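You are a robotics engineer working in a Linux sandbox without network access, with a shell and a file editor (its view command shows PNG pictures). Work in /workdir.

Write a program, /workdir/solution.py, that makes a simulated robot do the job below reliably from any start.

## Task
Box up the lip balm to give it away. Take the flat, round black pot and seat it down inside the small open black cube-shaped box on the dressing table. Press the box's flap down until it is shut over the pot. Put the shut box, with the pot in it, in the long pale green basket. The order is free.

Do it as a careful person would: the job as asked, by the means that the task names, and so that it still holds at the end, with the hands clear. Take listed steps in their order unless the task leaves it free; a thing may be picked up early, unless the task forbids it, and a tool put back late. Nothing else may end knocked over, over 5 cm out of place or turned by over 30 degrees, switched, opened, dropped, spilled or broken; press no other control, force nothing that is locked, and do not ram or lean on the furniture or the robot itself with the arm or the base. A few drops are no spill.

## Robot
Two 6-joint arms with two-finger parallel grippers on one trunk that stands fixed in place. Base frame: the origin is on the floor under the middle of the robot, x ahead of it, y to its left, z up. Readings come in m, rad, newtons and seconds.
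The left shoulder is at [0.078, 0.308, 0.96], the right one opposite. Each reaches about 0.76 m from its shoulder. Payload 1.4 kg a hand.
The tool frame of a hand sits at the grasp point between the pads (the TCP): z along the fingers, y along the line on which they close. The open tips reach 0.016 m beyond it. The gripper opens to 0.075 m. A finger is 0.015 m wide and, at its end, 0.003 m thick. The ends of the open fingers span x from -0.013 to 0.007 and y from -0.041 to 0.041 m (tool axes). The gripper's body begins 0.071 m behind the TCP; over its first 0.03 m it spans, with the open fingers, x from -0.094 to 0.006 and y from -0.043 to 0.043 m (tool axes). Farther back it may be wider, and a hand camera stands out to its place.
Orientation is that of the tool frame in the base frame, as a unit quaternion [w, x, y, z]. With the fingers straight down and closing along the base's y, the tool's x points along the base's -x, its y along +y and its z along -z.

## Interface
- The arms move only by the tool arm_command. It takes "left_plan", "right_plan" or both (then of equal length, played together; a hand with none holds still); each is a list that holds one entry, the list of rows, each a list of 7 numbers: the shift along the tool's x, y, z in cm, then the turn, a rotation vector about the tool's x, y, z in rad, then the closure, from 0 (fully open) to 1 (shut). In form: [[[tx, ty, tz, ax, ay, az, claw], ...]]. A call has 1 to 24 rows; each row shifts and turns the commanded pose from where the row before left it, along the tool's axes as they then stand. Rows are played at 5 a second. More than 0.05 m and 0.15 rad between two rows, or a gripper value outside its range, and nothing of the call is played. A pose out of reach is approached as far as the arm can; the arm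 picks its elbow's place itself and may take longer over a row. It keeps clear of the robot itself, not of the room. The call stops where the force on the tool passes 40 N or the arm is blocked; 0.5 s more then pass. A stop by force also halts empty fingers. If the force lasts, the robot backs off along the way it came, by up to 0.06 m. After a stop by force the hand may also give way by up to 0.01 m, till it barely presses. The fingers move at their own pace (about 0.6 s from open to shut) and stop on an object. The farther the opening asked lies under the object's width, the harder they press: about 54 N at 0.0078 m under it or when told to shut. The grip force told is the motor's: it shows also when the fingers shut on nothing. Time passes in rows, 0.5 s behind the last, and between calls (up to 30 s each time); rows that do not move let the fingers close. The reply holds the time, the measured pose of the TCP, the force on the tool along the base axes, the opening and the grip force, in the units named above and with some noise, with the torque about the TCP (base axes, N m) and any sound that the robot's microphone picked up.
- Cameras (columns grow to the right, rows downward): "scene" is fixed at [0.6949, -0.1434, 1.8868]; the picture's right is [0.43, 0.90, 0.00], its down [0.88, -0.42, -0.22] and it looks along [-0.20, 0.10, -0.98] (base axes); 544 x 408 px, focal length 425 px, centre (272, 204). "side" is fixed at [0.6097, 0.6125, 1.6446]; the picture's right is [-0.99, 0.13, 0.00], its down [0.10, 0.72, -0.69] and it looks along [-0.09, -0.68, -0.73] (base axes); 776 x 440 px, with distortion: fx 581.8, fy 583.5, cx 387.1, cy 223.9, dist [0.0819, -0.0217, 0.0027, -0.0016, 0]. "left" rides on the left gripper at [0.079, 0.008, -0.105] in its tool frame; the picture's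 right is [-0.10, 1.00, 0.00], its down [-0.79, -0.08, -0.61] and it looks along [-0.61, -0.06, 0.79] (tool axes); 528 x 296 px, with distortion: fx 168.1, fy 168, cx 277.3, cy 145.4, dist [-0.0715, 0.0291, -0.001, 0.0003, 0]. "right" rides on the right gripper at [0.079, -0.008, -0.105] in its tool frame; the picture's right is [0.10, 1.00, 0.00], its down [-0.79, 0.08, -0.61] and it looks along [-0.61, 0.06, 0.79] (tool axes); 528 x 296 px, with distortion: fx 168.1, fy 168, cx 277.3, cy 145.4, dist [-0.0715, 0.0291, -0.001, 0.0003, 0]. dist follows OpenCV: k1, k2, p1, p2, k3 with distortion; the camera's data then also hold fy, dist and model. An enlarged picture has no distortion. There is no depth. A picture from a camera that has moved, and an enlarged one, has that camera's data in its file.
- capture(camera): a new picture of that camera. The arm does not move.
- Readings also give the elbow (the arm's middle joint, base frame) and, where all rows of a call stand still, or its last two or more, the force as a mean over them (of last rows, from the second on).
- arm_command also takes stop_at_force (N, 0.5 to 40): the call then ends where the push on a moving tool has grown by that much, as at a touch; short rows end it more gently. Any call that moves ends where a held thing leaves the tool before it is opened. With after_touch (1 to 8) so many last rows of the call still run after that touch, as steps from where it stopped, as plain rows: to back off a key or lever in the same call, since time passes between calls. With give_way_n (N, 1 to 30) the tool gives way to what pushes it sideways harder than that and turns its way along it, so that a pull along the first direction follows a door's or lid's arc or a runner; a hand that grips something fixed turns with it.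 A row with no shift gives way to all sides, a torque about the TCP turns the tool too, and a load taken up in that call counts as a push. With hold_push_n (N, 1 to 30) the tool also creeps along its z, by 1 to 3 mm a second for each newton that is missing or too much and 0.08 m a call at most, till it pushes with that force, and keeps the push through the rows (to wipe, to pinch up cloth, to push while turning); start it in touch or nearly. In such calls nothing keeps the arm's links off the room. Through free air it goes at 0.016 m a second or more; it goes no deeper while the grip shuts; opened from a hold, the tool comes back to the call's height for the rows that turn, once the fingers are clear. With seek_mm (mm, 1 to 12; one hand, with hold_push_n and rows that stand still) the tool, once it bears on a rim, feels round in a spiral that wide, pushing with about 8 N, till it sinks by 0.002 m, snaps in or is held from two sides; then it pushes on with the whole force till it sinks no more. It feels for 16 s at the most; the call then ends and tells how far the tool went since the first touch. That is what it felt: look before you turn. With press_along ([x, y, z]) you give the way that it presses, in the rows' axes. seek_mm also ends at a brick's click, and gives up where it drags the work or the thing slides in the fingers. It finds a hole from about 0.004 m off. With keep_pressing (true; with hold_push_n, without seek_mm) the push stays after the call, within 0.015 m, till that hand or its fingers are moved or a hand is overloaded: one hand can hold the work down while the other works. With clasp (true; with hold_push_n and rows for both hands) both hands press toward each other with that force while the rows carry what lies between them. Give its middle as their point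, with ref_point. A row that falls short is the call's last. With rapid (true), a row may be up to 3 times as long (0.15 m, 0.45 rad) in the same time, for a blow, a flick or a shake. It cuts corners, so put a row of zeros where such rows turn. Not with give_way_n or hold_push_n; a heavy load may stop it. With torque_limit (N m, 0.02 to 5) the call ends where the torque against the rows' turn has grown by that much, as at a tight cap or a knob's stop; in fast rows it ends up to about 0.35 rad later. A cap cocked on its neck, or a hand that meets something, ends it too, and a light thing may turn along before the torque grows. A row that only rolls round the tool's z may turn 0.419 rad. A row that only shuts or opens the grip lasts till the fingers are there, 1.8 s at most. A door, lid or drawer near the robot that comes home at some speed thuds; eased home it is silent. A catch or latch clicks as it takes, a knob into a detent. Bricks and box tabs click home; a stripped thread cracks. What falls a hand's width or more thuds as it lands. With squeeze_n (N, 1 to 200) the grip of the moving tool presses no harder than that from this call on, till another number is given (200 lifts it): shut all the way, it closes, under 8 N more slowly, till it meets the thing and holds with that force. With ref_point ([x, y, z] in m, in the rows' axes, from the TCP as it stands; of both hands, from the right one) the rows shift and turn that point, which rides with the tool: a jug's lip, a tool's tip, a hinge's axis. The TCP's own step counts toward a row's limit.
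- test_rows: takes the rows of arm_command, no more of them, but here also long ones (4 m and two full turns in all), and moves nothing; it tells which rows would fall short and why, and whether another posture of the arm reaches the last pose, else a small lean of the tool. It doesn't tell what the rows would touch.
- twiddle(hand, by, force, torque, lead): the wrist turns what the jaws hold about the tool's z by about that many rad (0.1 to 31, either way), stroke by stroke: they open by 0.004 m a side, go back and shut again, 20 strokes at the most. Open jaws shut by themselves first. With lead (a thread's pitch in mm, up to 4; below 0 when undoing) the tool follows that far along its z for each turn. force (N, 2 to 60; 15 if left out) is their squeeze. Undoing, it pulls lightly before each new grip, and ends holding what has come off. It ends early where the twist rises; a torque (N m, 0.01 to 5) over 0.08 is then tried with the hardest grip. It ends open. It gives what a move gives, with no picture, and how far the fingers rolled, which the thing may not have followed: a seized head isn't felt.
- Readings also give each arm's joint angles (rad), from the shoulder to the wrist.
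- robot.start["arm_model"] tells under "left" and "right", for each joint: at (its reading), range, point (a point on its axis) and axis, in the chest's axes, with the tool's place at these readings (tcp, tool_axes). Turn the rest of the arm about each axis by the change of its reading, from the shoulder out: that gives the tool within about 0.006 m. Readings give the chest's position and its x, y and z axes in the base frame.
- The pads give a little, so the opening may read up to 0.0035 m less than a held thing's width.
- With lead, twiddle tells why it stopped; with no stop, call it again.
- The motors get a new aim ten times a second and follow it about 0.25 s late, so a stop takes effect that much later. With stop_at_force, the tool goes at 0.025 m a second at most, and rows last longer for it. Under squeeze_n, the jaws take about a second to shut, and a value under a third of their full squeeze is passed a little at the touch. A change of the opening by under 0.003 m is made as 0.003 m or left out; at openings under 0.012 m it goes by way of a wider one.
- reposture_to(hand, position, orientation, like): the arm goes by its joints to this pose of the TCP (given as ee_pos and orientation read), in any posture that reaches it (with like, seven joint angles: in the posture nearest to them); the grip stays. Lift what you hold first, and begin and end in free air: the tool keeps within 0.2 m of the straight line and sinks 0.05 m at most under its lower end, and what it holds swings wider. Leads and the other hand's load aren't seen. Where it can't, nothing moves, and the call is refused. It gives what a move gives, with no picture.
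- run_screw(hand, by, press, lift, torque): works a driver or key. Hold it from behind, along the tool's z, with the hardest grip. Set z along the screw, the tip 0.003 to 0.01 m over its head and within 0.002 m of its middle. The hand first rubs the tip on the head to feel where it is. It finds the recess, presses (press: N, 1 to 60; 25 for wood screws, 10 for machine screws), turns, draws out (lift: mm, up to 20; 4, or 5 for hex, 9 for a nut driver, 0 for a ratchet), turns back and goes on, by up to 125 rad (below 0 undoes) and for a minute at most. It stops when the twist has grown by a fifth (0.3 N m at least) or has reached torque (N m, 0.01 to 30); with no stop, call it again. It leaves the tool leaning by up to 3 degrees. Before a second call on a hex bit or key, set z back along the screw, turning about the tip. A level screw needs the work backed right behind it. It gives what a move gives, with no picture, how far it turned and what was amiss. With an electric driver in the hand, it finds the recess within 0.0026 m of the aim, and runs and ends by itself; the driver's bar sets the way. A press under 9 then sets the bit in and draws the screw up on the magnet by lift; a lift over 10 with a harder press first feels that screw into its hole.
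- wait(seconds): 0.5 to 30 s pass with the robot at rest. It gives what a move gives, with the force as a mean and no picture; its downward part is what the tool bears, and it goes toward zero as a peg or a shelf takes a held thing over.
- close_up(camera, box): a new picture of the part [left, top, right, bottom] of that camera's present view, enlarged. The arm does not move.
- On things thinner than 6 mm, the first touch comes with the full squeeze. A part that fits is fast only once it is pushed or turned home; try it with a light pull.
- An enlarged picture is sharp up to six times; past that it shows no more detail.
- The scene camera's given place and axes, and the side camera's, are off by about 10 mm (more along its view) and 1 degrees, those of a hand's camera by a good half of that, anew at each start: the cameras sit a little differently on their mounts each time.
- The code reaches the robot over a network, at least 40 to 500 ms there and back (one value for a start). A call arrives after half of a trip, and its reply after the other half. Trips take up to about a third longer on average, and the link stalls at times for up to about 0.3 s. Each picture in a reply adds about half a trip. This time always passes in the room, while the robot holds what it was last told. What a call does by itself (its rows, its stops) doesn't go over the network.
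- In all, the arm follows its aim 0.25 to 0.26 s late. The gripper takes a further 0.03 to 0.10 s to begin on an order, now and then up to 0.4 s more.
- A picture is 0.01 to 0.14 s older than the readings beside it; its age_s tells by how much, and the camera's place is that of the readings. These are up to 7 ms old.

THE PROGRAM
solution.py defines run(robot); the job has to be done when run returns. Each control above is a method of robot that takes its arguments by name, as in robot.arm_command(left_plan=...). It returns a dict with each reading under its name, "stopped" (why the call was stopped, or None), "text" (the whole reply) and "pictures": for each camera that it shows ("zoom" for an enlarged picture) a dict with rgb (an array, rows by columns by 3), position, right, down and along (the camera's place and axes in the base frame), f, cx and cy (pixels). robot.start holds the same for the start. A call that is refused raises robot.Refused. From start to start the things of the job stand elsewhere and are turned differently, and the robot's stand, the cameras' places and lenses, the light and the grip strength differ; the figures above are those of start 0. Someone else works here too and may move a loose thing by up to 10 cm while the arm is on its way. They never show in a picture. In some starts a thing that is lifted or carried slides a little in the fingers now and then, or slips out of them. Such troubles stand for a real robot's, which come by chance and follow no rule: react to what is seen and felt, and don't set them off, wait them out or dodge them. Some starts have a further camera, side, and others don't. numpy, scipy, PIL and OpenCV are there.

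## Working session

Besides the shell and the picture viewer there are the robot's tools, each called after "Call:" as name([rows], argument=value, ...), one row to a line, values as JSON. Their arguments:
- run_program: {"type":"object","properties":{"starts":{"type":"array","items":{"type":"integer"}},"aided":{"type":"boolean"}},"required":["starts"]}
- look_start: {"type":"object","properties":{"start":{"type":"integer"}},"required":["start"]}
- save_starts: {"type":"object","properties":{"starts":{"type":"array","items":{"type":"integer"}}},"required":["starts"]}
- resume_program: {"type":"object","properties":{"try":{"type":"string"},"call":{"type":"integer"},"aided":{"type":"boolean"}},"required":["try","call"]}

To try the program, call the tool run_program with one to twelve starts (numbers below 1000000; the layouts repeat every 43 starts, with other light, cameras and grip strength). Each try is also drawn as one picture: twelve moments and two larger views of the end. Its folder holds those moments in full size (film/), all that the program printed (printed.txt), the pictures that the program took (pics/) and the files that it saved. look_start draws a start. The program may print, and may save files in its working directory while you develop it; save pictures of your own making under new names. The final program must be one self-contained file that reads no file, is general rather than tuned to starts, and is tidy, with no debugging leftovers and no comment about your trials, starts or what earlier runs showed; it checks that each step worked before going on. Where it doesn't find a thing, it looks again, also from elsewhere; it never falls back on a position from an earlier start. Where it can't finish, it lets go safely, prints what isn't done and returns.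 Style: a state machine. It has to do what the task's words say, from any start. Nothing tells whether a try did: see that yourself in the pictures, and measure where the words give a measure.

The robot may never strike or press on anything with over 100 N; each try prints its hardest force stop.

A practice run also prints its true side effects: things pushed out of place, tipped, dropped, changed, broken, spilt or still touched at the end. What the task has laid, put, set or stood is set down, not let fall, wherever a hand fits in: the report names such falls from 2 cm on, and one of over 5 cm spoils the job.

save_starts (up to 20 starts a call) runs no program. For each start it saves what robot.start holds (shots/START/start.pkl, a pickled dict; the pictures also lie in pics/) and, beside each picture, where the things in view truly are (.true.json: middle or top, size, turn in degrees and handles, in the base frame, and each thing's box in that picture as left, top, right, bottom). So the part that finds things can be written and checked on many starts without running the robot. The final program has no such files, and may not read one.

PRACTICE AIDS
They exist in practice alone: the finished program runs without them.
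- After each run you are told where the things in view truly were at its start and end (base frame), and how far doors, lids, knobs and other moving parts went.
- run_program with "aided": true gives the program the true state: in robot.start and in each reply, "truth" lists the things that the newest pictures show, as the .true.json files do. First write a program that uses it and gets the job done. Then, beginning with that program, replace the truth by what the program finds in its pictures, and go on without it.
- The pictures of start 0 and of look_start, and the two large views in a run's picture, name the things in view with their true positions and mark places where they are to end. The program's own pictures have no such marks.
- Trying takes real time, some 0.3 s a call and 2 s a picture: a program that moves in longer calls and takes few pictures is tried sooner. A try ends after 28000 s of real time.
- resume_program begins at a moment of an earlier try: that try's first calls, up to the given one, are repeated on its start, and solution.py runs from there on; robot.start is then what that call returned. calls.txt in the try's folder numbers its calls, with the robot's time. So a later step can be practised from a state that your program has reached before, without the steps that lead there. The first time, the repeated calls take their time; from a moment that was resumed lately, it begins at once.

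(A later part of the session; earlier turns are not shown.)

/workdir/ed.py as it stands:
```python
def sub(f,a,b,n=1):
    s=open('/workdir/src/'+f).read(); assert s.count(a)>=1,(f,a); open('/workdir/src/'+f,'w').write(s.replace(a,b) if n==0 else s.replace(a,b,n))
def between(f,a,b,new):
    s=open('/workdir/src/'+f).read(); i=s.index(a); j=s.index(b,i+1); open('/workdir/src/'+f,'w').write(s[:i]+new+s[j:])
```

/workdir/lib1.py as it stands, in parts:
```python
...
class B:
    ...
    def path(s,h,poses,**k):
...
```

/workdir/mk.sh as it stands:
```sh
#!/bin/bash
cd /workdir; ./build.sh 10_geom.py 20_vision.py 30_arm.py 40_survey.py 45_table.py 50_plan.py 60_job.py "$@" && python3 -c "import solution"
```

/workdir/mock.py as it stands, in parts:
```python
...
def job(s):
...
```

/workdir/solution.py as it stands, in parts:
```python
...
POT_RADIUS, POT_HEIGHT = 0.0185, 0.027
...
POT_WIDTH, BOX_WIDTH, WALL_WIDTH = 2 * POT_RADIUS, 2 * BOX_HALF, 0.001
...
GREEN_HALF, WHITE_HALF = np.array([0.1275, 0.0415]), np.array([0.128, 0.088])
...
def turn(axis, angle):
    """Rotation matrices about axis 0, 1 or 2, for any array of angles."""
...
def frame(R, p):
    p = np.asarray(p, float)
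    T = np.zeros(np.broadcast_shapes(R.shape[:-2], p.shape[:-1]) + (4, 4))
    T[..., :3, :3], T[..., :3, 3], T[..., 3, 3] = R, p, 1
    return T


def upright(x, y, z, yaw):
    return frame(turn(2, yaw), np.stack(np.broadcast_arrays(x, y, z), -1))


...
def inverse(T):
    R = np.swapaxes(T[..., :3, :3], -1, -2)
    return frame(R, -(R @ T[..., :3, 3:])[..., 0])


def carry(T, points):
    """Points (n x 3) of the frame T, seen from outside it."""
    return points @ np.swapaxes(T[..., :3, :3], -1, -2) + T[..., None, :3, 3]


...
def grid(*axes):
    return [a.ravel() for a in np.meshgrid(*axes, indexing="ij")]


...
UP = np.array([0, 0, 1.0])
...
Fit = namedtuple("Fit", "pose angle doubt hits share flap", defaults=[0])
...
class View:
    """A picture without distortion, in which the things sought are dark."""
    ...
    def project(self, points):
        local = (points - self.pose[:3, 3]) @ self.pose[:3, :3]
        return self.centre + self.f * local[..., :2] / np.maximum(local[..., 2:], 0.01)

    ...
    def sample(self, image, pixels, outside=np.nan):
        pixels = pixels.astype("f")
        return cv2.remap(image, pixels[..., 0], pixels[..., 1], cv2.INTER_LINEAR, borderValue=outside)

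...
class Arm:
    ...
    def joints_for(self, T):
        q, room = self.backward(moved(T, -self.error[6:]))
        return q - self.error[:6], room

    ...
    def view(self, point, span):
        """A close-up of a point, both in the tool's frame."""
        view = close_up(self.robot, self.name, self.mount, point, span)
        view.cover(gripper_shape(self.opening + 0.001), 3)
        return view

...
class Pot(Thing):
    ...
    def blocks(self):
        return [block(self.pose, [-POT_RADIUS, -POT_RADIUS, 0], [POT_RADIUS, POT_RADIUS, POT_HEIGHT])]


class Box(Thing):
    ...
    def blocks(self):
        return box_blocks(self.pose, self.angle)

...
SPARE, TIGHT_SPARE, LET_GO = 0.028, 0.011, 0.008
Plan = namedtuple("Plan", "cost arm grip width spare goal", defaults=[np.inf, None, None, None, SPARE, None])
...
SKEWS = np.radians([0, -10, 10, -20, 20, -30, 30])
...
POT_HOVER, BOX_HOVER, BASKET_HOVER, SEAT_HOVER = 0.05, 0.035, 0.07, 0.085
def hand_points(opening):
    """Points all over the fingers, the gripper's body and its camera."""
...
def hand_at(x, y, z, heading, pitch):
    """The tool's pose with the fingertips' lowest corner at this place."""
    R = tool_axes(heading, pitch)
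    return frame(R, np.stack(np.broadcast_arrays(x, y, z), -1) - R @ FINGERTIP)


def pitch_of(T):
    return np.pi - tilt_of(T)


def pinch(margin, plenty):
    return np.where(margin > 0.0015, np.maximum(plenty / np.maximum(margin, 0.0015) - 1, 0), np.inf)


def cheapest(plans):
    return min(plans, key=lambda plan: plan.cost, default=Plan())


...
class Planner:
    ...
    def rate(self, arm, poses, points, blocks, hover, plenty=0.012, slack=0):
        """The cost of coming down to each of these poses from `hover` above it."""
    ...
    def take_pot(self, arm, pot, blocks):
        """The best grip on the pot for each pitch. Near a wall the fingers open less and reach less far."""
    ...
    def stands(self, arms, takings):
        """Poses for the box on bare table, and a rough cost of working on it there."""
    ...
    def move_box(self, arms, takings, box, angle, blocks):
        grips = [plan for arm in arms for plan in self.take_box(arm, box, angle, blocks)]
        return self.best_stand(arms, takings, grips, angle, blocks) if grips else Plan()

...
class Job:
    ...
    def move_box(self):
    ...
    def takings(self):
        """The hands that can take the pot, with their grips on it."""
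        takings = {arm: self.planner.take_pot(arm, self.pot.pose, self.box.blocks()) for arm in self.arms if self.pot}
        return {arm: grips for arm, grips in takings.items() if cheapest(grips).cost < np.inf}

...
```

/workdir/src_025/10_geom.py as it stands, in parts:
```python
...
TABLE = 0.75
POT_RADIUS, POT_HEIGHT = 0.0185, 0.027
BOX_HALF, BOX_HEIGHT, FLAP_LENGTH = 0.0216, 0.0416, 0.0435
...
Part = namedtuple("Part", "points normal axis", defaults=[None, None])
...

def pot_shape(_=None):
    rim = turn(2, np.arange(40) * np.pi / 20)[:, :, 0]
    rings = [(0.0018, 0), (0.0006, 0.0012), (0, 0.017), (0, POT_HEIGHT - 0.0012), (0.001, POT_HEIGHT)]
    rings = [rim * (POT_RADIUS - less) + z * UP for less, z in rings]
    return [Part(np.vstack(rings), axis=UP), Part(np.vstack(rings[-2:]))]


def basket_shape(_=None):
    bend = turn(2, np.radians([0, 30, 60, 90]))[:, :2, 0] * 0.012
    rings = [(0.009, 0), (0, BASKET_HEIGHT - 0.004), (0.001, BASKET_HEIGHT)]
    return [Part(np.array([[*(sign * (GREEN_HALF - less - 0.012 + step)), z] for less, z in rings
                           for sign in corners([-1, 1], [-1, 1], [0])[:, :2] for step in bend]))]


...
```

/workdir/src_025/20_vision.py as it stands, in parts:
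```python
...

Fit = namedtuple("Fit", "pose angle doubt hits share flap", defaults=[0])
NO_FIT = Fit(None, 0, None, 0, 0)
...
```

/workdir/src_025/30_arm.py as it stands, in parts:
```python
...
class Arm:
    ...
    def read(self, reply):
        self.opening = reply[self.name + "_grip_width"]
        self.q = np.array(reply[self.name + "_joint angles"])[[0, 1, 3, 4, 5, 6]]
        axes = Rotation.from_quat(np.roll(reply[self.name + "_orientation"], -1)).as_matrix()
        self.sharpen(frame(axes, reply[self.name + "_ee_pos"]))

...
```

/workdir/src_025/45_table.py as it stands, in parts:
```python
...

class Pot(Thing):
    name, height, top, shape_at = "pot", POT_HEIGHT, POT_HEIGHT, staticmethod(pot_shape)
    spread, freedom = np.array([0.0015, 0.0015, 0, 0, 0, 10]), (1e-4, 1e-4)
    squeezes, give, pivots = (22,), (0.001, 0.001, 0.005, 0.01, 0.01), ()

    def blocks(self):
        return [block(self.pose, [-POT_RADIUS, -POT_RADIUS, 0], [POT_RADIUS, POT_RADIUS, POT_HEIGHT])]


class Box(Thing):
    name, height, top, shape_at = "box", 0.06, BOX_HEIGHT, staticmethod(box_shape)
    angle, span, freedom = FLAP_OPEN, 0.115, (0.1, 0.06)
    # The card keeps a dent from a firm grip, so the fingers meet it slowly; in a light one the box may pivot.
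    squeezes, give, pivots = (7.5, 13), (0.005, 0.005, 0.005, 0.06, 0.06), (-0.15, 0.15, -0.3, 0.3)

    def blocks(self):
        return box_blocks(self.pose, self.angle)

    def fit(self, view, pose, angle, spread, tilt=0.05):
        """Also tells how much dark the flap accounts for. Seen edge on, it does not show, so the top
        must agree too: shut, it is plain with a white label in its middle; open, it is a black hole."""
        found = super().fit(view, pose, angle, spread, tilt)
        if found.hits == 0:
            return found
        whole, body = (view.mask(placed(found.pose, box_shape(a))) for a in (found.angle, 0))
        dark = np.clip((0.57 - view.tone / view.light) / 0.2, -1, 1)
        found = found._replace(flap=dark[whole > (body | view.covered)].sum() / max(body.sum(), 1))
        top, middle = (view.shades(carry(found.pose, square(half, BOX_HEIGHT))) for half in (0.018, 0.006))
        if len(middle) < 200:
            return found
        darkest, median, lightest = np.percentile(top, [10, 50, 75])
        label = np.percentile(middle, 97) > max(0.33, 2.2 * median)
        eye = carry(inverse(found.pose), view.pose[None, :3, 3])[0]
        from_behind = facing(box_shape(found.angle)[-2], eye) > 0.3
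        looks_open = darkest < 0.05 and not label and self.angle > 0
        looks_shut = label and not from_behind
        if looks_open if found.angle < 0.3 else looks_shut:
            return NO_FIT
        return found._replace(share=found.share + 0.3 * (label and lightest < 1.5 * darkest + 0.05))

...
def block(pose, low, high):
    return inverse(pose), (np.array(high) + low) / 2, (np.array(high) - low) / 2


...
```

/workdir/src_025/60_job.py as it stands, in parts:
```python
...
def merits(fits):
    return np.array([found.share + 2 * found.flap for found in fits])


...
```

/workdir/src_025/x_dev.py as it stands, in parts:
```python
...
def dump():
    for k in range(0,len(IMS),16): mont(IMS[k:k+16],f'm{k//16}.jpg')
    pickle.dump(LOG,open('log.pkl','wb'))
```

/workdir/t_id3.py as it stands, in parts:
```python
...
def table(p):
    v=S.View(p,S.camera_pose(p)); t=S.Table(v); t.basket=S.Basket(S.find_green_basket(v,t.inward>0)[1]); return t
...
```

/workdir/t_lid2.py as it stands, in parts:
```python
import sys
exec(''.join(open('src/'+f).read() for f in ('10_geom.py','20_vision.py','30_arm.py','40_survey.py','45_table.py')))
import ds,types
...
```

View /tmp/a.png

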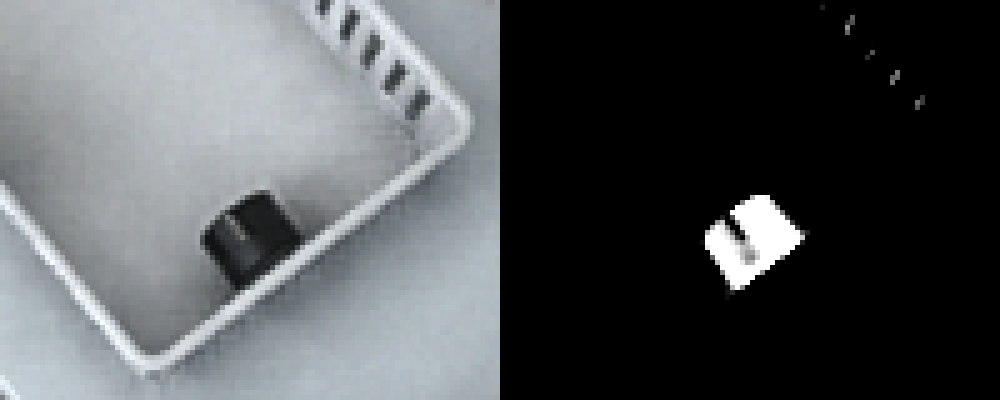

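```bash
cd /workdir; cat mock.py; cat > t_ly.py <<'E'
import sys,mock,solution as S,numpy as np,time
from solution import *
from multiprocessing import Pool
R,H=POT_RADIUS,POT_HEIGHT
P2=np.radians([0,10,15,20,25,30,35,40,50,60,70,80])
def grips(pl,arm,pot,blocks):
    plans=[]
    for face in range(4):
        width=[POT_WIDTH,H][face%2]
        pitch,skew,height=grid(P2,SKEWS[:5],[[0.011,0.015],[0.018,0.027]][face%2])
        g=hand_at(0,0,height,face*np.pi/2+skew,pitch)
        for spare,slack,extra in((SPARE,0,0),(TIGHT_SPARE,0,2),(TIGHT_SPARE,.003,6)):
            c=pl.rate(arm,pot@g,hand_points(width+spare),blocks,POT_HOVER,slack=slack)+(skew/.2)**2+extra
            for i in range(len(P2)):
                k=np.flatnonzero(pitch==P2[i]); k=k[c[k].argmin()]
                if c[k]<np.inf: plans.append(Plan(c[k],arm,hand_at(0,0,height[k],face*np.pi/2,pitch[k]),width,spare))
    return plans
def stand(pl,way,blocks):
    st,rough=pl.stands([],{})
    tips=np.radians([55,65,80,-55,-65,-80])
    T=frame(turn(1,tips),np.outer(H/2*abs(np.sin(tips))+R*np.cos(tips),UP))@upright(0,0,-R,0)
    goals=(st[:,None]@T).reshape(-1,4,4); c0=(rough[:,None]/2+((np.pi/2-abs(tips))/.4)**2).ravel()
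    est=c0+pinch(way.arm.joints_for(goals@way.grip)[1],.012)
    ok=np.flatnonzero(est<np.inf); ok=ok[np.argsort(est[ok])][:1500]
    if not len(ok): return np.inf,None
    c=c0[ok]+pl.rate(way.arm,goals[ok]@way.grip,hand_points(way.width+LET_GO),blocks,.03)
    return c.min(),goals[ok[c.argmin()]]
def one(s):
    j=mock.job(s); rng=np.random.default_rng(s); pl=j.planner; W=j.table.others[0][0]; out=[]
    tk=j.takings(); mv=pl.move_box(j.arms,tk,j.box.pose,j.box.angle,j.blocks(j.box))
    if mv.cost<np.inf: j.box.pose=mv.goal
    cache={}
    for n in range(int(sys.argv[1])):
        yaw=rng.uniform(0,np.pi); ext=abs(np.array([np.cos(yaw),np.sin(yaw)]))*H/2+abs(np.array([np.sin(yaw),np.cos(yaw)]))*R
        lim=WHITE_HALF-.010-ext; p=rng.uniform(-1,1,2)*lim; wall=rng.random()<.6
        if wall:
            d=np.array([-np.sin(yaw),np.cos(yaw)])*rng.choice([-1,1]); p=p+d*np.min((np.sign(d)*lim-p)/d)
        pot=W@upright(*p,.002,yaw)
        g=[q for a in j.arms for q in grips(pl,a,pot,j.box.blocks())]
        direct=np.inf
        for q in g:
            if q.width==POT_WIDTH:
                k=(q.arm.name,round(float(pitch_of(q.grip)),2))
                if k not in cache: cache[k]=stand(pl,q,j.box.blocks())[0]
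                direct=min(direct,q.cost+cache[k])
        up=W@upright(*np.clip(p*1.05,-WHITE_HALF+.01+R,WHITE_HALF-.01-R),.002,0)
        u=cheapest(q for a in j.arms for q in pl.take_pot(a,up,j.box.blocks())).cost
        out.append((s,wall,cheapest(g).cost,direct,u))
    print(s,sorted((k[0][0],round(k[1]*57.3),round(v,1)) for k,v in cache.items()),flush=True)
    return out
if __name__=='__main__':
    A=np.vstack(Pool(2).map(one,range(0,43,4)))
    for w in(0,1):
        B=A[A[:,1]==w]; print('wall',w,len(B),'any grip',(B[:,2]<np.inf).mean(),'direct',(B[:,3]<np.inf).mean(),'standing',(B[:,4]<np.inf).mean())
E
export OMP_NUM_THREADS=1 OPENBLAS_NUM_THREADS=1; time python3 t_ly.py 16
```

```text
import solution as S,pickle,types,numpy as np
from lay import L
def job(s):
    st=pickle.load(open(f'/workdir/shots/{s}/start.pkl','rb')); j=S.Job(types.SimpleNamespace(start=st))
    p=st['pictures']['scene']; v=S.View(p,S.camera_pose(p)); l=L[s]
    j.table=t=S.Table(v); j.planner=S.Planner(t); top=t.inward>0; t.basket=S.Basket(S.find_green_basket(v,top)[1])
    sp=list(S.dark_spots(v,top)); off=min(sp,key=lambda x:np.linalg.norm(x[:2]-l['pot'][:2]))[:2]-l['pot'][:2]
    j.pot=S.Pot(S.upright(*(l['pot'][:2]+off),.752,0)); j.box=S.Box(S.upright(*(l['box'][:2]+off),.75,np.radians(l['yaw']+90)))
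    for a in j.arms: a.error[6:8]=off; a.q=S.PARKED.copy()
    t.mark_clutter([j.pot,j.box]); return j
8 [('l', 20, np.float64(1.3)), ('l', 25, np.float64(1.5)), ('l', 30, np.float64(2.4)), ('l', 35, np.float64(2.5)), ('l', 40, np.float64(4.5)), ('l', 50, np.float64(3.9)), ('l', 60, np.float64(4.1))]
0 [('l', 15, np.float64(1.2)), ('l', 20, np.float64(1.4)), ('l', 25, np.float64(1.7)), ('l', 30, np.float64(2.5)), ('l', 35, np.float64(2.4)), ('l', 40, np.float64(2.8)), ('l', 50, np.float64(2.4)), ('l', 60, np.float64(2.3)), ('r', 40, np.float64(2.8)), ('r', 60, np.float64(2.3))]
4 [('l', 0, np.float64(0.4)), ('l', 10, np.float64(0.5)), ('l', 15, np.float64(1.4)), ('l', 20, np.float64(1.4)), ('l', 25, np.float64(1.5)), ('l', 30, np.float64(2.5)), ('l', 35, np.float64(2.6)), ('l', 40, np.float64(3.6)), ('l', 50, np.float64(3.9)), ('l', 60, np.float64(7.1))]
12 [('l', 0, np.float64(0.3)), ('l', 10, np.float64(0.3)), ('l', 15, np.float64(1.3)), ('l', 20, np.float64(1.3)), ('l', 25, np.float64(1.3)), ('l', 30, np.float64(2.5)), ('l', 35, np.float64(2.5)), ('l', 40, np.float64(2.6)), ('l', 50, np.float64(1.9)), ('l', 60, np.float64(1.7)), ('l', 70, np.float64(1.3)), ('r', 50, np.float64(1.9)), ('r', 70, np.float64(1.2))]
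24 [('l', 40, np.float64(3.3)), ('l', 50, np.float64(3.0)), ('l', 60, np.float64(3.0))]
16 [('l', 0, np.float64(0.3)), ('l', 10, np.float64(0.4)), ('l', 15, np.float64(1.3)), ('l', 20, np.float64(1.4)), ('l', 25, np.float64(2.5)), ('l', 30, np.float64(2.6)), ('l', 35, np.float64(2.5)), ('l', 40, np.float64(6.6)), ('l', 50, np.float64(9.1)), ('l', 60, np.float64(9.3))]
28 [('l', 0, np.float64(0.4)), ('l', 10, np.float64(0.3)), ('l', 15, np.float64(1.4)), ('l', 20, np.float64(1.4)), ('l', 25, np.float64(1.3)), ('l', 30, np.float64(2.6)), ('l', 35, np.float64(2.7)), ('l', 40, np.float64(3.1)), ('l', 50, np.float64(3.0)), ('l', 60, np.float64(3.3)), ('r', 50, np.float64(1.7)), ('r', 60, np.float64(1.5))]
20 [('l', 0, np.float64(0.4)), ('l', 10, np.float64(0.4)), ('l', 15, np.float64(1.4)), ('l', 20, np.float64(1.4)), ('l', 25, np.float64(1.6)), ('l', 30, np.float64(2.6)), ('l', 35, np.float64(2.4)), ('l', 40, np.float64(4.3)), ('l', 50, np.float64(4.7)), ('l', 60, np.float64(3.5)), ('r', 50, np.float64(1.6))]
40 [('l', 15, np.float64(1.3)), ('l', 20, np.float64(1.4)), ('l', 25, np.float64(1.9)), ('l', 30, np.float64(2.6)), ('l', 35, np.float64(2.6)), ('l', 40, np.float64(2.5)), ('l', 50, np.float64(2.3)), ('l', 60, np.float64(2.2)), ('r', 60, np.float64(3.0))]
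32 [('l', 0, np.float64(0.3)), ('l', 10, np.float64(0.4)), ('l', 15, np.float64(1.3)), ('l', 20, np.float64(1.4)), ('l', 25, np.float64(1.4)), ('l', 30, np.float64(2.8)), ('l', 35, np.float64(2.4)), ('l', 40, np.float64(4.4)), ('l', 50, np.float64(4.2)), ('l', 60, np.float64(3.7)), ('r', 60, np.float64(1.4))]
36 [('l', 0, np.float64(0.3)), ('l', 10, np.float64(0.3)), ('l', 15, np.float64(1.3)), ('l', 20, np.float64(1.4)), ('l', 25, np.float64(1.3)), ('l', 30, np.float64(2.6)), ('l', 35, np.float64(2.5)), ('l', 40, np.float64(3.6)), ('l', 50, np.float64(3.3)), ('l', 60, np.float64(2.8))]
wall 0 68 any grip 0.9852941176470589 direct 0.8382352941176471 standing 1.0
wall 1 108 any grip 0.9537037037037037 direct 0.5740740740740741 standing 0.8518518518518519
real	1m56.530s
user	3m3.708s
sys	0m25.080s
```

```bash
cd /workdir; cat > t_seam.py <<'E'
import pickle,glob,cv2,numpy as np,sys
from solution import *
def load():
    out=[]
    for f in sorted(glob.glob('runs/02[0-4]_*/log.pkl')):
        L=pickle.load(open(f,'rb')); last=None
        for l in L:
            if not l.get('fit') or 'jpg' not in l: continue
            if l['tag']=='l pot': last='pot'
            elif l['tag'] in('r box','scene'): last=None
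            if l['tag']=='l pot' or (l['tag']=='held' and last=='pot'):
                out.append((f,l['n'],l['tag'],l['jpg'],l['f'],l['c'],l['pose'],l['fit'],l['truth'].get('lip balm pot',{}).get('tilt')))
    pickle.dump(out,open('/tmp/seam.pkl','wb'))
if len(sys.argv)>1: load()
D=pickle.load(open('/tmp/seam.pkl','rb'))
def profile(view,pose):
    eye=carry(inverse(pose),view.pose[None,:3,3])[0]
    around=np.arctan2(eye[1],eye[0])+np.linspace(-.8,.8,41); zs=np.arange(0.0055,0.0216,0.00025)
    pts=POT_RADIUS*turn(2,around)[:,:,0]+zs[:,None,None]*UP
    return np.log(view.sample(view.tone,view.project(carry(pose,pts.reshape(-1,3))).reshape(len(zs),-1,2))+5).mean(1),zs
res=[];P=[]
for f,n,tag,jpg,ff,c,pose,F,tilt in D:
    F=Fit(*F)
    if F.share<.5: continue
    v=View(dict(rgb=cv2.imdecode(jpg,1),f=ff,cx=c[0],cy=c[1]),pose)
    p,zs=profile(v,F.pose); P.append(p-p.mean())
    dip=np.maximum(p[:-8],0)*0+(p[:-8]+p[8:])/2-p[4:-4]; z=zs[4:-4]
    a=dip[abs(z-.017)<.0021].max(); b=dip[abs(z-.010)<.0021].max()
    res.append((f[5:-8],n,tag,tilt,a,b,z[dip.argmax()]))
for tag in('l pot','held'):
    r=[x for x in res if x[2]==tag and (x[3] or 0)<90]; d=np.array([x[4]-x[5] for x in r]); print(tag,len(r),np.percentile(d,[0,1,5,25,50,95]).round(3),'b',np.percentile([x[5] for x in r],[50,95,100]).round(3),'z',np.percentile([x[6] for x in r],[5,50,95]))
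    print([ (x[0],x[1],round(x[4],3),round(x[5],3)) for x in r if x[4]-x[5]<.004][:10])
print([(x[0],x[1],x[2],round(x[4],3),round(x[5],3)) for x in res if (x[3] or 0)>=90])
im=np.clip(128+np.array(P).T*500,0,255).astype('u1'); cv2.imwrite('/tmp/a.png',cv2.resize(im,None,fx=4,fy=4,interpolation=cv2.INTER_NEAREST))
E
python3 t_seam.py 1
```

```text
l pot 133 [0.038 0.056 0.077 0.111 0.141 0.28 ] b [0.009 0.02  0.032] z [0.01575 0.016   0.0165 ]
[]
held 130 [-0.014 -0.011  0.124  0.179  0.221  0.334] b [0.015 0.033 0.048] z [0.0155  0.01575 0.016  ]
[('021_start38', 34, np.float32(0.013), np.float32(0.027)), ('021_start38', 39, np.float32(0.028), np.float32(0.042)), ('021_start38', 45, np.float32(0.026), np.float32(0.032))]
[('020_start33', 24, 'l pot', np.float32(0.009), np.float32(0.08)), ('020_start33', 25, 'l pot', np.float32(0.012), np.float32(0.132)), ('020_start33', 27, 'held', np.float32(0.017), np.float32(0.226)), ('020_start33', 28, 'held', np.float32(0.026), np.float32(0.211))]
```

View /tmp/a.png

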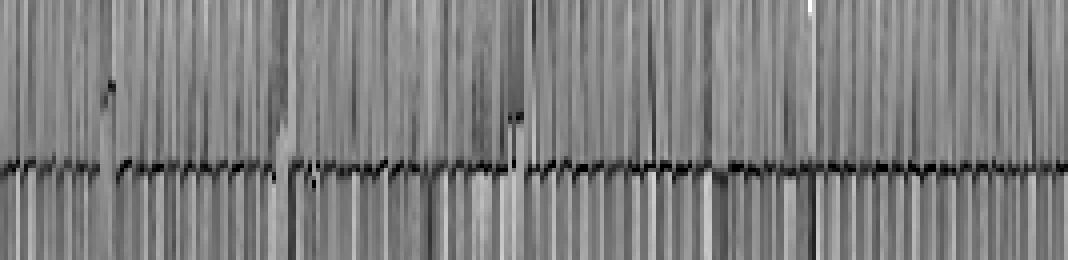

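```bash
cd /workdir; cat > /tmp/e1.py <<'E'
import sys; sys.path.insert(0,'/workdir')
from ed import *
sub('10_geom.py','POT_RADIUS, POT_HEIGHT = 0.0185, 0.027','POT_RADIUS, POT_HEIGHT, POT_SEAM = 0.0185, 0.027, 0.0165')
between('10_geom.py','def pot_shape(','def basket_shape','''def pot_level(tip):
    """How high the pot's middle is when it rests tipped over by this angle."""
    return POT_RADIUS * abs(np.sin(tip)) + POT_HEIGHT / 2 * abs(np.cos(tip))


def pot_frame(tip):
    """The frame of the pot's base when it rests tipped over toward +x."""
    return frame(turn(1, tip), pot_level(tip) * UP) @ upright(0, 0, -POT_HEIGHT / 2, 0)


def pot_shape(tip):
    rim, own = turn(2, np.arange(40) * np.pi / 20)[:, :, 0], pot_frame(tip)
    rings = [(0.0018, 0), (0.0006, 0.0012), (0, POT_SEAM), (0, POT_HEIGHT - 0.0012), (0.001, POT_HEIGHT)]
    rings, axis = [carry(own, rim * (POT_RADIUS - less) + z * UP) for less, z in rings], own[:3, 2]
    return [Part(np.vstack(rings), axis=axis), Part(np.vstack(rings[-2:]), axis), Part(np.vstack(rings[:2]), -axis)]


''')
sub('20_vision.py','"pose angle doubt hits share flap"','"pose angle doubt hits share detail"')
sub('45_table.py','found._replace(flap=dark','found._replace(detail=dark')
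sub('60_job.py','2 * found.flap','2 * found.detail')
sub('45_table.py','looks_shut = label and not from_behind','looks_shut = label and (self.angle == 0 or not from_behind)')
between('45_table.py','class Pot(Thing)','class Box(Thing)','''class Pot(Thing):
    """Its angle tells how far it is tipped over: 0 for upright, a half turn for upside down."""

    name, height, top, shape_at = "pot", POT_HEIGHT, POT_HEIGHT, staticmethod(pot_shape)
    spread, freedom = np.array([0.0015, 0.0015, 0, 0, 0, 10]), (1e-4, 1e-4)
    squeezes, give, pivots = (22,), (0.001, 0.001, 0.005, 0.01, 0.01), ()

    def blocks(self):
        return [block(self.pose, [-POT_RADIUS, -POT_RADIUS, 0], [POT_RADIUS, POT_RADIUS, self.top])]

    def fit(self, view, pose, angle, spread, tilt=0.05):
        """Also tells how clearly the dark seam shows where it should, which tells the lid from the base."""
        found = super().fit(view, pose, angle, spread, tilt)
        if found.hits == 0:
            return found
        own = found.pose @ pot_frame(angle)
        x, y, z = carry(inverse(own), view.pose[None, :3, 3])[0]
        arc = POT_RADIUS * turn(2, np.arctan2(y, x) + np.linspace(-0.8, 0.8, 41))[:, :, 0]
        arcs = arc + (POT_SEAM + np.linspace(-0.003, 0.003, 25))[:, None, None] * UP
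        level = np.log(view.sample(view.tone, view.project(carry(own, arcs)), 0) + 5)
        seam = np.median((level[:-8] + level[8:]) / 2 - level[4:-4], 1).max()
        return found._replace(detail=min(seam, 0.15) * (np.hypot(x, y) > abs(z) / 2))


class LyingPot(Pot):
    angle, height, top = np.pi / 2, POT_WIDTH, POT_WIDTH
    spread, freedom = np.array([0.0015, 0.0015, 0, 0, 0, 0.1]), (0.1, 1e-4)


''')
print(open('/workdir/src/40_survey.py').read()[-900:])
E
python3 /tmp/e1.py; grep -n "\.flap\|flap=" src/*.py t_id3.py t_id4.py t_held4.py t_held5.py t_flap4.py | cut -c1-140; cat t_id3.py; cat t_held4.py t_held5.py | cut -c1-220
```

```text
nt, cv2.MORPH_CLOSE, cv2.getStructuringElement(cv2.MORPH_ELLIPSE, (17, 17)))
    return find_rectangle(without_holes, GREEN_HALF, [(-1, 0, 1), (0, 0.02, -1)])


def find_white_basket(view, top):
    slots = np.clip(from_above(view, roughness(view), TABLE + 0.03), 0, 4) * top
    return find_rectangle(slots, WHITE_HALF, [(-0.018, 0.002, 1), (0.006, 0.02, -0.5), (-0.05, -0.022, -0.5)])


def dark_spots(view, top):
    """Places on the table where something small and black stands."""
    dark = from_above(view, view.darkness() * (1 - view.covered), TABLE + 0.025) > 0.25
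    for patch in patches(cv2.morphologyEx(dark.astype("u1"), cv2.MORPH_OPEN, np.ones((5, 5)))):
        middle, size, _ = cv2.minAreaRect(patch)
        if 0.018 < min(size) * CELL and max(size) * CELL < 0.11 and top[round(middle[1]), round(middle[0])]:
            yield np.r_[MAP_LOW + CELL * np.array(middle[::-1]), TABLE]

t_id4.py:16:    rows.append(np.hstack([draw(v,S.box_shape(x.angle),x.pose,'%.2f %.2f %.0f'%(x.share,x.flap,np.degrees(S.yaw_of(x.pose)))) if
import sys,solution as S,ds,types,numpy as np,pickle,os,time,cv2
from multiprocessing import Pool
np.set_printoptions(precision=2,suppress=True,linewidth=200)
def cases(pat):
    seen=set()
    for e in ds.load(S,pat):
        if e['tag']!='scene' or e['cap'] is None: continue
        v=e['view'](); h,w=v.tone.shape; T=e['truth']
        if 'lip balm box' not in T or 'lip balm box flap' not in T: continue
        spot=np.r_[e['guess'][-1][0][:2,3],S.TABLE] if 0 else v.on_level([[w/2,h/2]],S.TABLE+.025)[0]-[0,0,.025]
        d={k:np.linalg.norm(spot[:2]-T[k]['centre'][:2]) for k in('lip balm box','lip balm pot') if k in T}
        shut=T['lip balm box flap']['now']<5; inb=T['lip balm box']['centre'][2]>.772
        kind=('basket' if inb else 'shut' if shut else 'box') if d['lip balm box']<.04 else 'pot' if d.get('lip balm pot',1)<.04 else 'other' if min(d.values())>.09 else None
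        cam='scene' if v.pose[2,3]>1.75 else 'side' if v.pose[2,3]>1.4 else 'hand'
        key=(e['run'].split('_')[1],kind,tuple(np.round(spot[:2]/.012)),d.get('lip balm pot',1)<.04,cam)
        if key in seen or kind is None: continue
        seen.add(key); e=dict(e); del e['view']
        yield dict(e=e,kind=kind,cam=cam,spot=spot,shut=shut,full=d.get('lip balm pot',1)<.04)
def view(e):
    v=S.View(dict(rgb=cv2.imdecode(e['jpg'],1),f=e['f'],cx=e['c'][0],cy=e['c'][1]),e['pose'])
    v.covered=np.unpackbits(e['cov'])[:v.tone.size].reshape(v.tone.shape); return v
def table(p):
    v=S.View(p,S.camera_pose(p)); t=S.Table(v); t.basket=S.Basket(S.find_green_basket(v,t.inward>0)[1]); return t
def one(c):
    e,kind,shut=c['e'],c['kind'],c['shut']; v=view(e); T=e['truth']
    lb=S.Box(None); lb.angle=0; j=types.SimpleNamespace(last_box=lb if shut else None,shut=bool(shut),pressed=bool(shut),packed=bool(c["full"] and kind!="pot"),table=table(e["cap"]))
    t=time.process_time(); s=S.Job.identify(j,v,c['spot'],0); t=time.process_time()-t
    got=s.thing.name+('0' if s.thing.angle==0 and s.thing.name=='box' else '')
    ye=abs(np.degrees(S.wrap(S.yaw_of(s.thing.pose)-np.radians(T['lip balm box']['yaw']+90),np.pi/2 if shut else 2*np.pi))) if s.share and kind in('box','shut','basket') else 0
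    return got,s.share,ye,s.filled,t
if __name__=='__main__':
    C=[c for c in cases(sys.argv[1]) if len(sys.argv)<3 or c['kind'] in sys.argv[2]]; R={}
    for c,(got,sh,ye,fl,t) in zip(C,Pool(2).map(one,C)):
        kind=c['kind']; R.setdefault((c['cam'],kind),[]).append((sh,ye,t))
        if (kind!='other' and (got!={'box':'box','shut':'box0','pot':'pot','basket':'box0'}[kind] or sh<.7)) or 8<ye%90<82 or (kind=='other' and sh>.58) or (kind=='box' and fl is not None and fl!=c['full']):
            print(c['e']['run'],c['e']['n'],c['cam'],kind,got,'%.2f yaw %.0f'%(sh,ye),fl,c['full'])
    for k in sorted(R): a=np.array(R[k]); print(k,len(a),np.sort(a[:,0])[[0,len(a)//10,len(a)//2,-1]],'t %.1f'%a[:,2].mean())
import sys,solution as S,numpy as np,re,pickle,glob,cv2
from multiprocessing import Pool
from functools import partial
import t_id3 as T
np.set_printoptions(precision=1,suppress=True,linewidth=200)
def cases():
    out=[]
    for d in sorted(glob.glob('runs/02[0-9]_*')+glob.glob('runs/019_*')):
        try: L=pickle.load(open(d+'/log.pkl','rb')); txt=open(d+'/out.txt').read()
        except Exception: continue
        for e in L:
            if e['tag'] not in('held','feel_load'): continue
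            i=txt.index('#%d %s'%(e['n'],e['tag'])); tk=re.findall(r'  take (\w+)',txt[:i])
            held,ang=e['guess'][0]
            if d>='runs/023': held=held@S.upright(0,0,.010,0)
            out.append((d[5:],e,tk[-1],held,ang))
    return out
def light(v,shape,pose):
    m=v.mask(S.placed(pose,shape))>v.covered
    return (v.tone[m]>.55*v.light).mean() if m.any() else 1
def one(c):
    d,e,kind,held,ang=c; v=T.view(e); th=(S.Pot if kind=='pot' else S.Box)(None)
    slid=held@S.upright(0,0,np.arange(-.012,.0055,.001),0); piv=[S.from_step(np.r_[0,0,0,0,p,0])@held for p in th.pivots]
    f=partial(S.fit,v,th.shape_at,angle=ang,spread=th.give+th.freedom)
    fits=[F for F in [f(p) for p in [*slid[2::5],*piv]]+[f(p,reaches=[2.5]*2) for p in slid] if F.hits]
    return np.array([[F.hits,S.tilt_of(S.inverse(held)@F.pose),(S.inverse(held)@F.pose)[2,3],light(v,th.shape_at(F.angle),F.pose),F.share,
        S.carry(S.inverse(F.pose),S.FINGERTIP[None])[0,2]-S.carry(S.inverse(held),S.FINGERTIP[None])[0,2]] for F in fits]).reshape(-1,6)
if __name__=='__main__':
    C=cases(); R=Pool(2).map(one,C); pickle.dump([((c[0],c[1]['n'],c[2],c[4]),r) for c,r in zip(C,R)],open('/tmp/held4.pkl','wb')); print(len(C))
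import pickle,numpy as np
np.set_printoptions(precision=2,suppress=True,linewidth=200)
D=pickle.load(open('/tmp/held4.pkl','rb'))
V={'old':lambda r:r[:,0]*(1-r[:,1]),'hs':lambda r:r[:,0]*r[:,4]*(1-2*r[:,1]),'prior':lambda r:r[:,0]*r[:,4]*(1-2*r[:,1]-10*abs(r[:,5]))}
for k,r in D:
    if not len(r): continue
    b=[r[f(r).argmax()] for f in V.values()]
    if max(abs(x[5]) for x in b)>.003 or np.ptp([x[5] for x in b])>.0015 or max(x[1] for x in b)>.07: print(k[:3],int(np.degrees(k[3])),' | '.join('h%d t%.0f up%.1f l%.2f s%.2f'%(x[0],np.degrees(x[1]),x[5]*1000,x[3],x[4]
```

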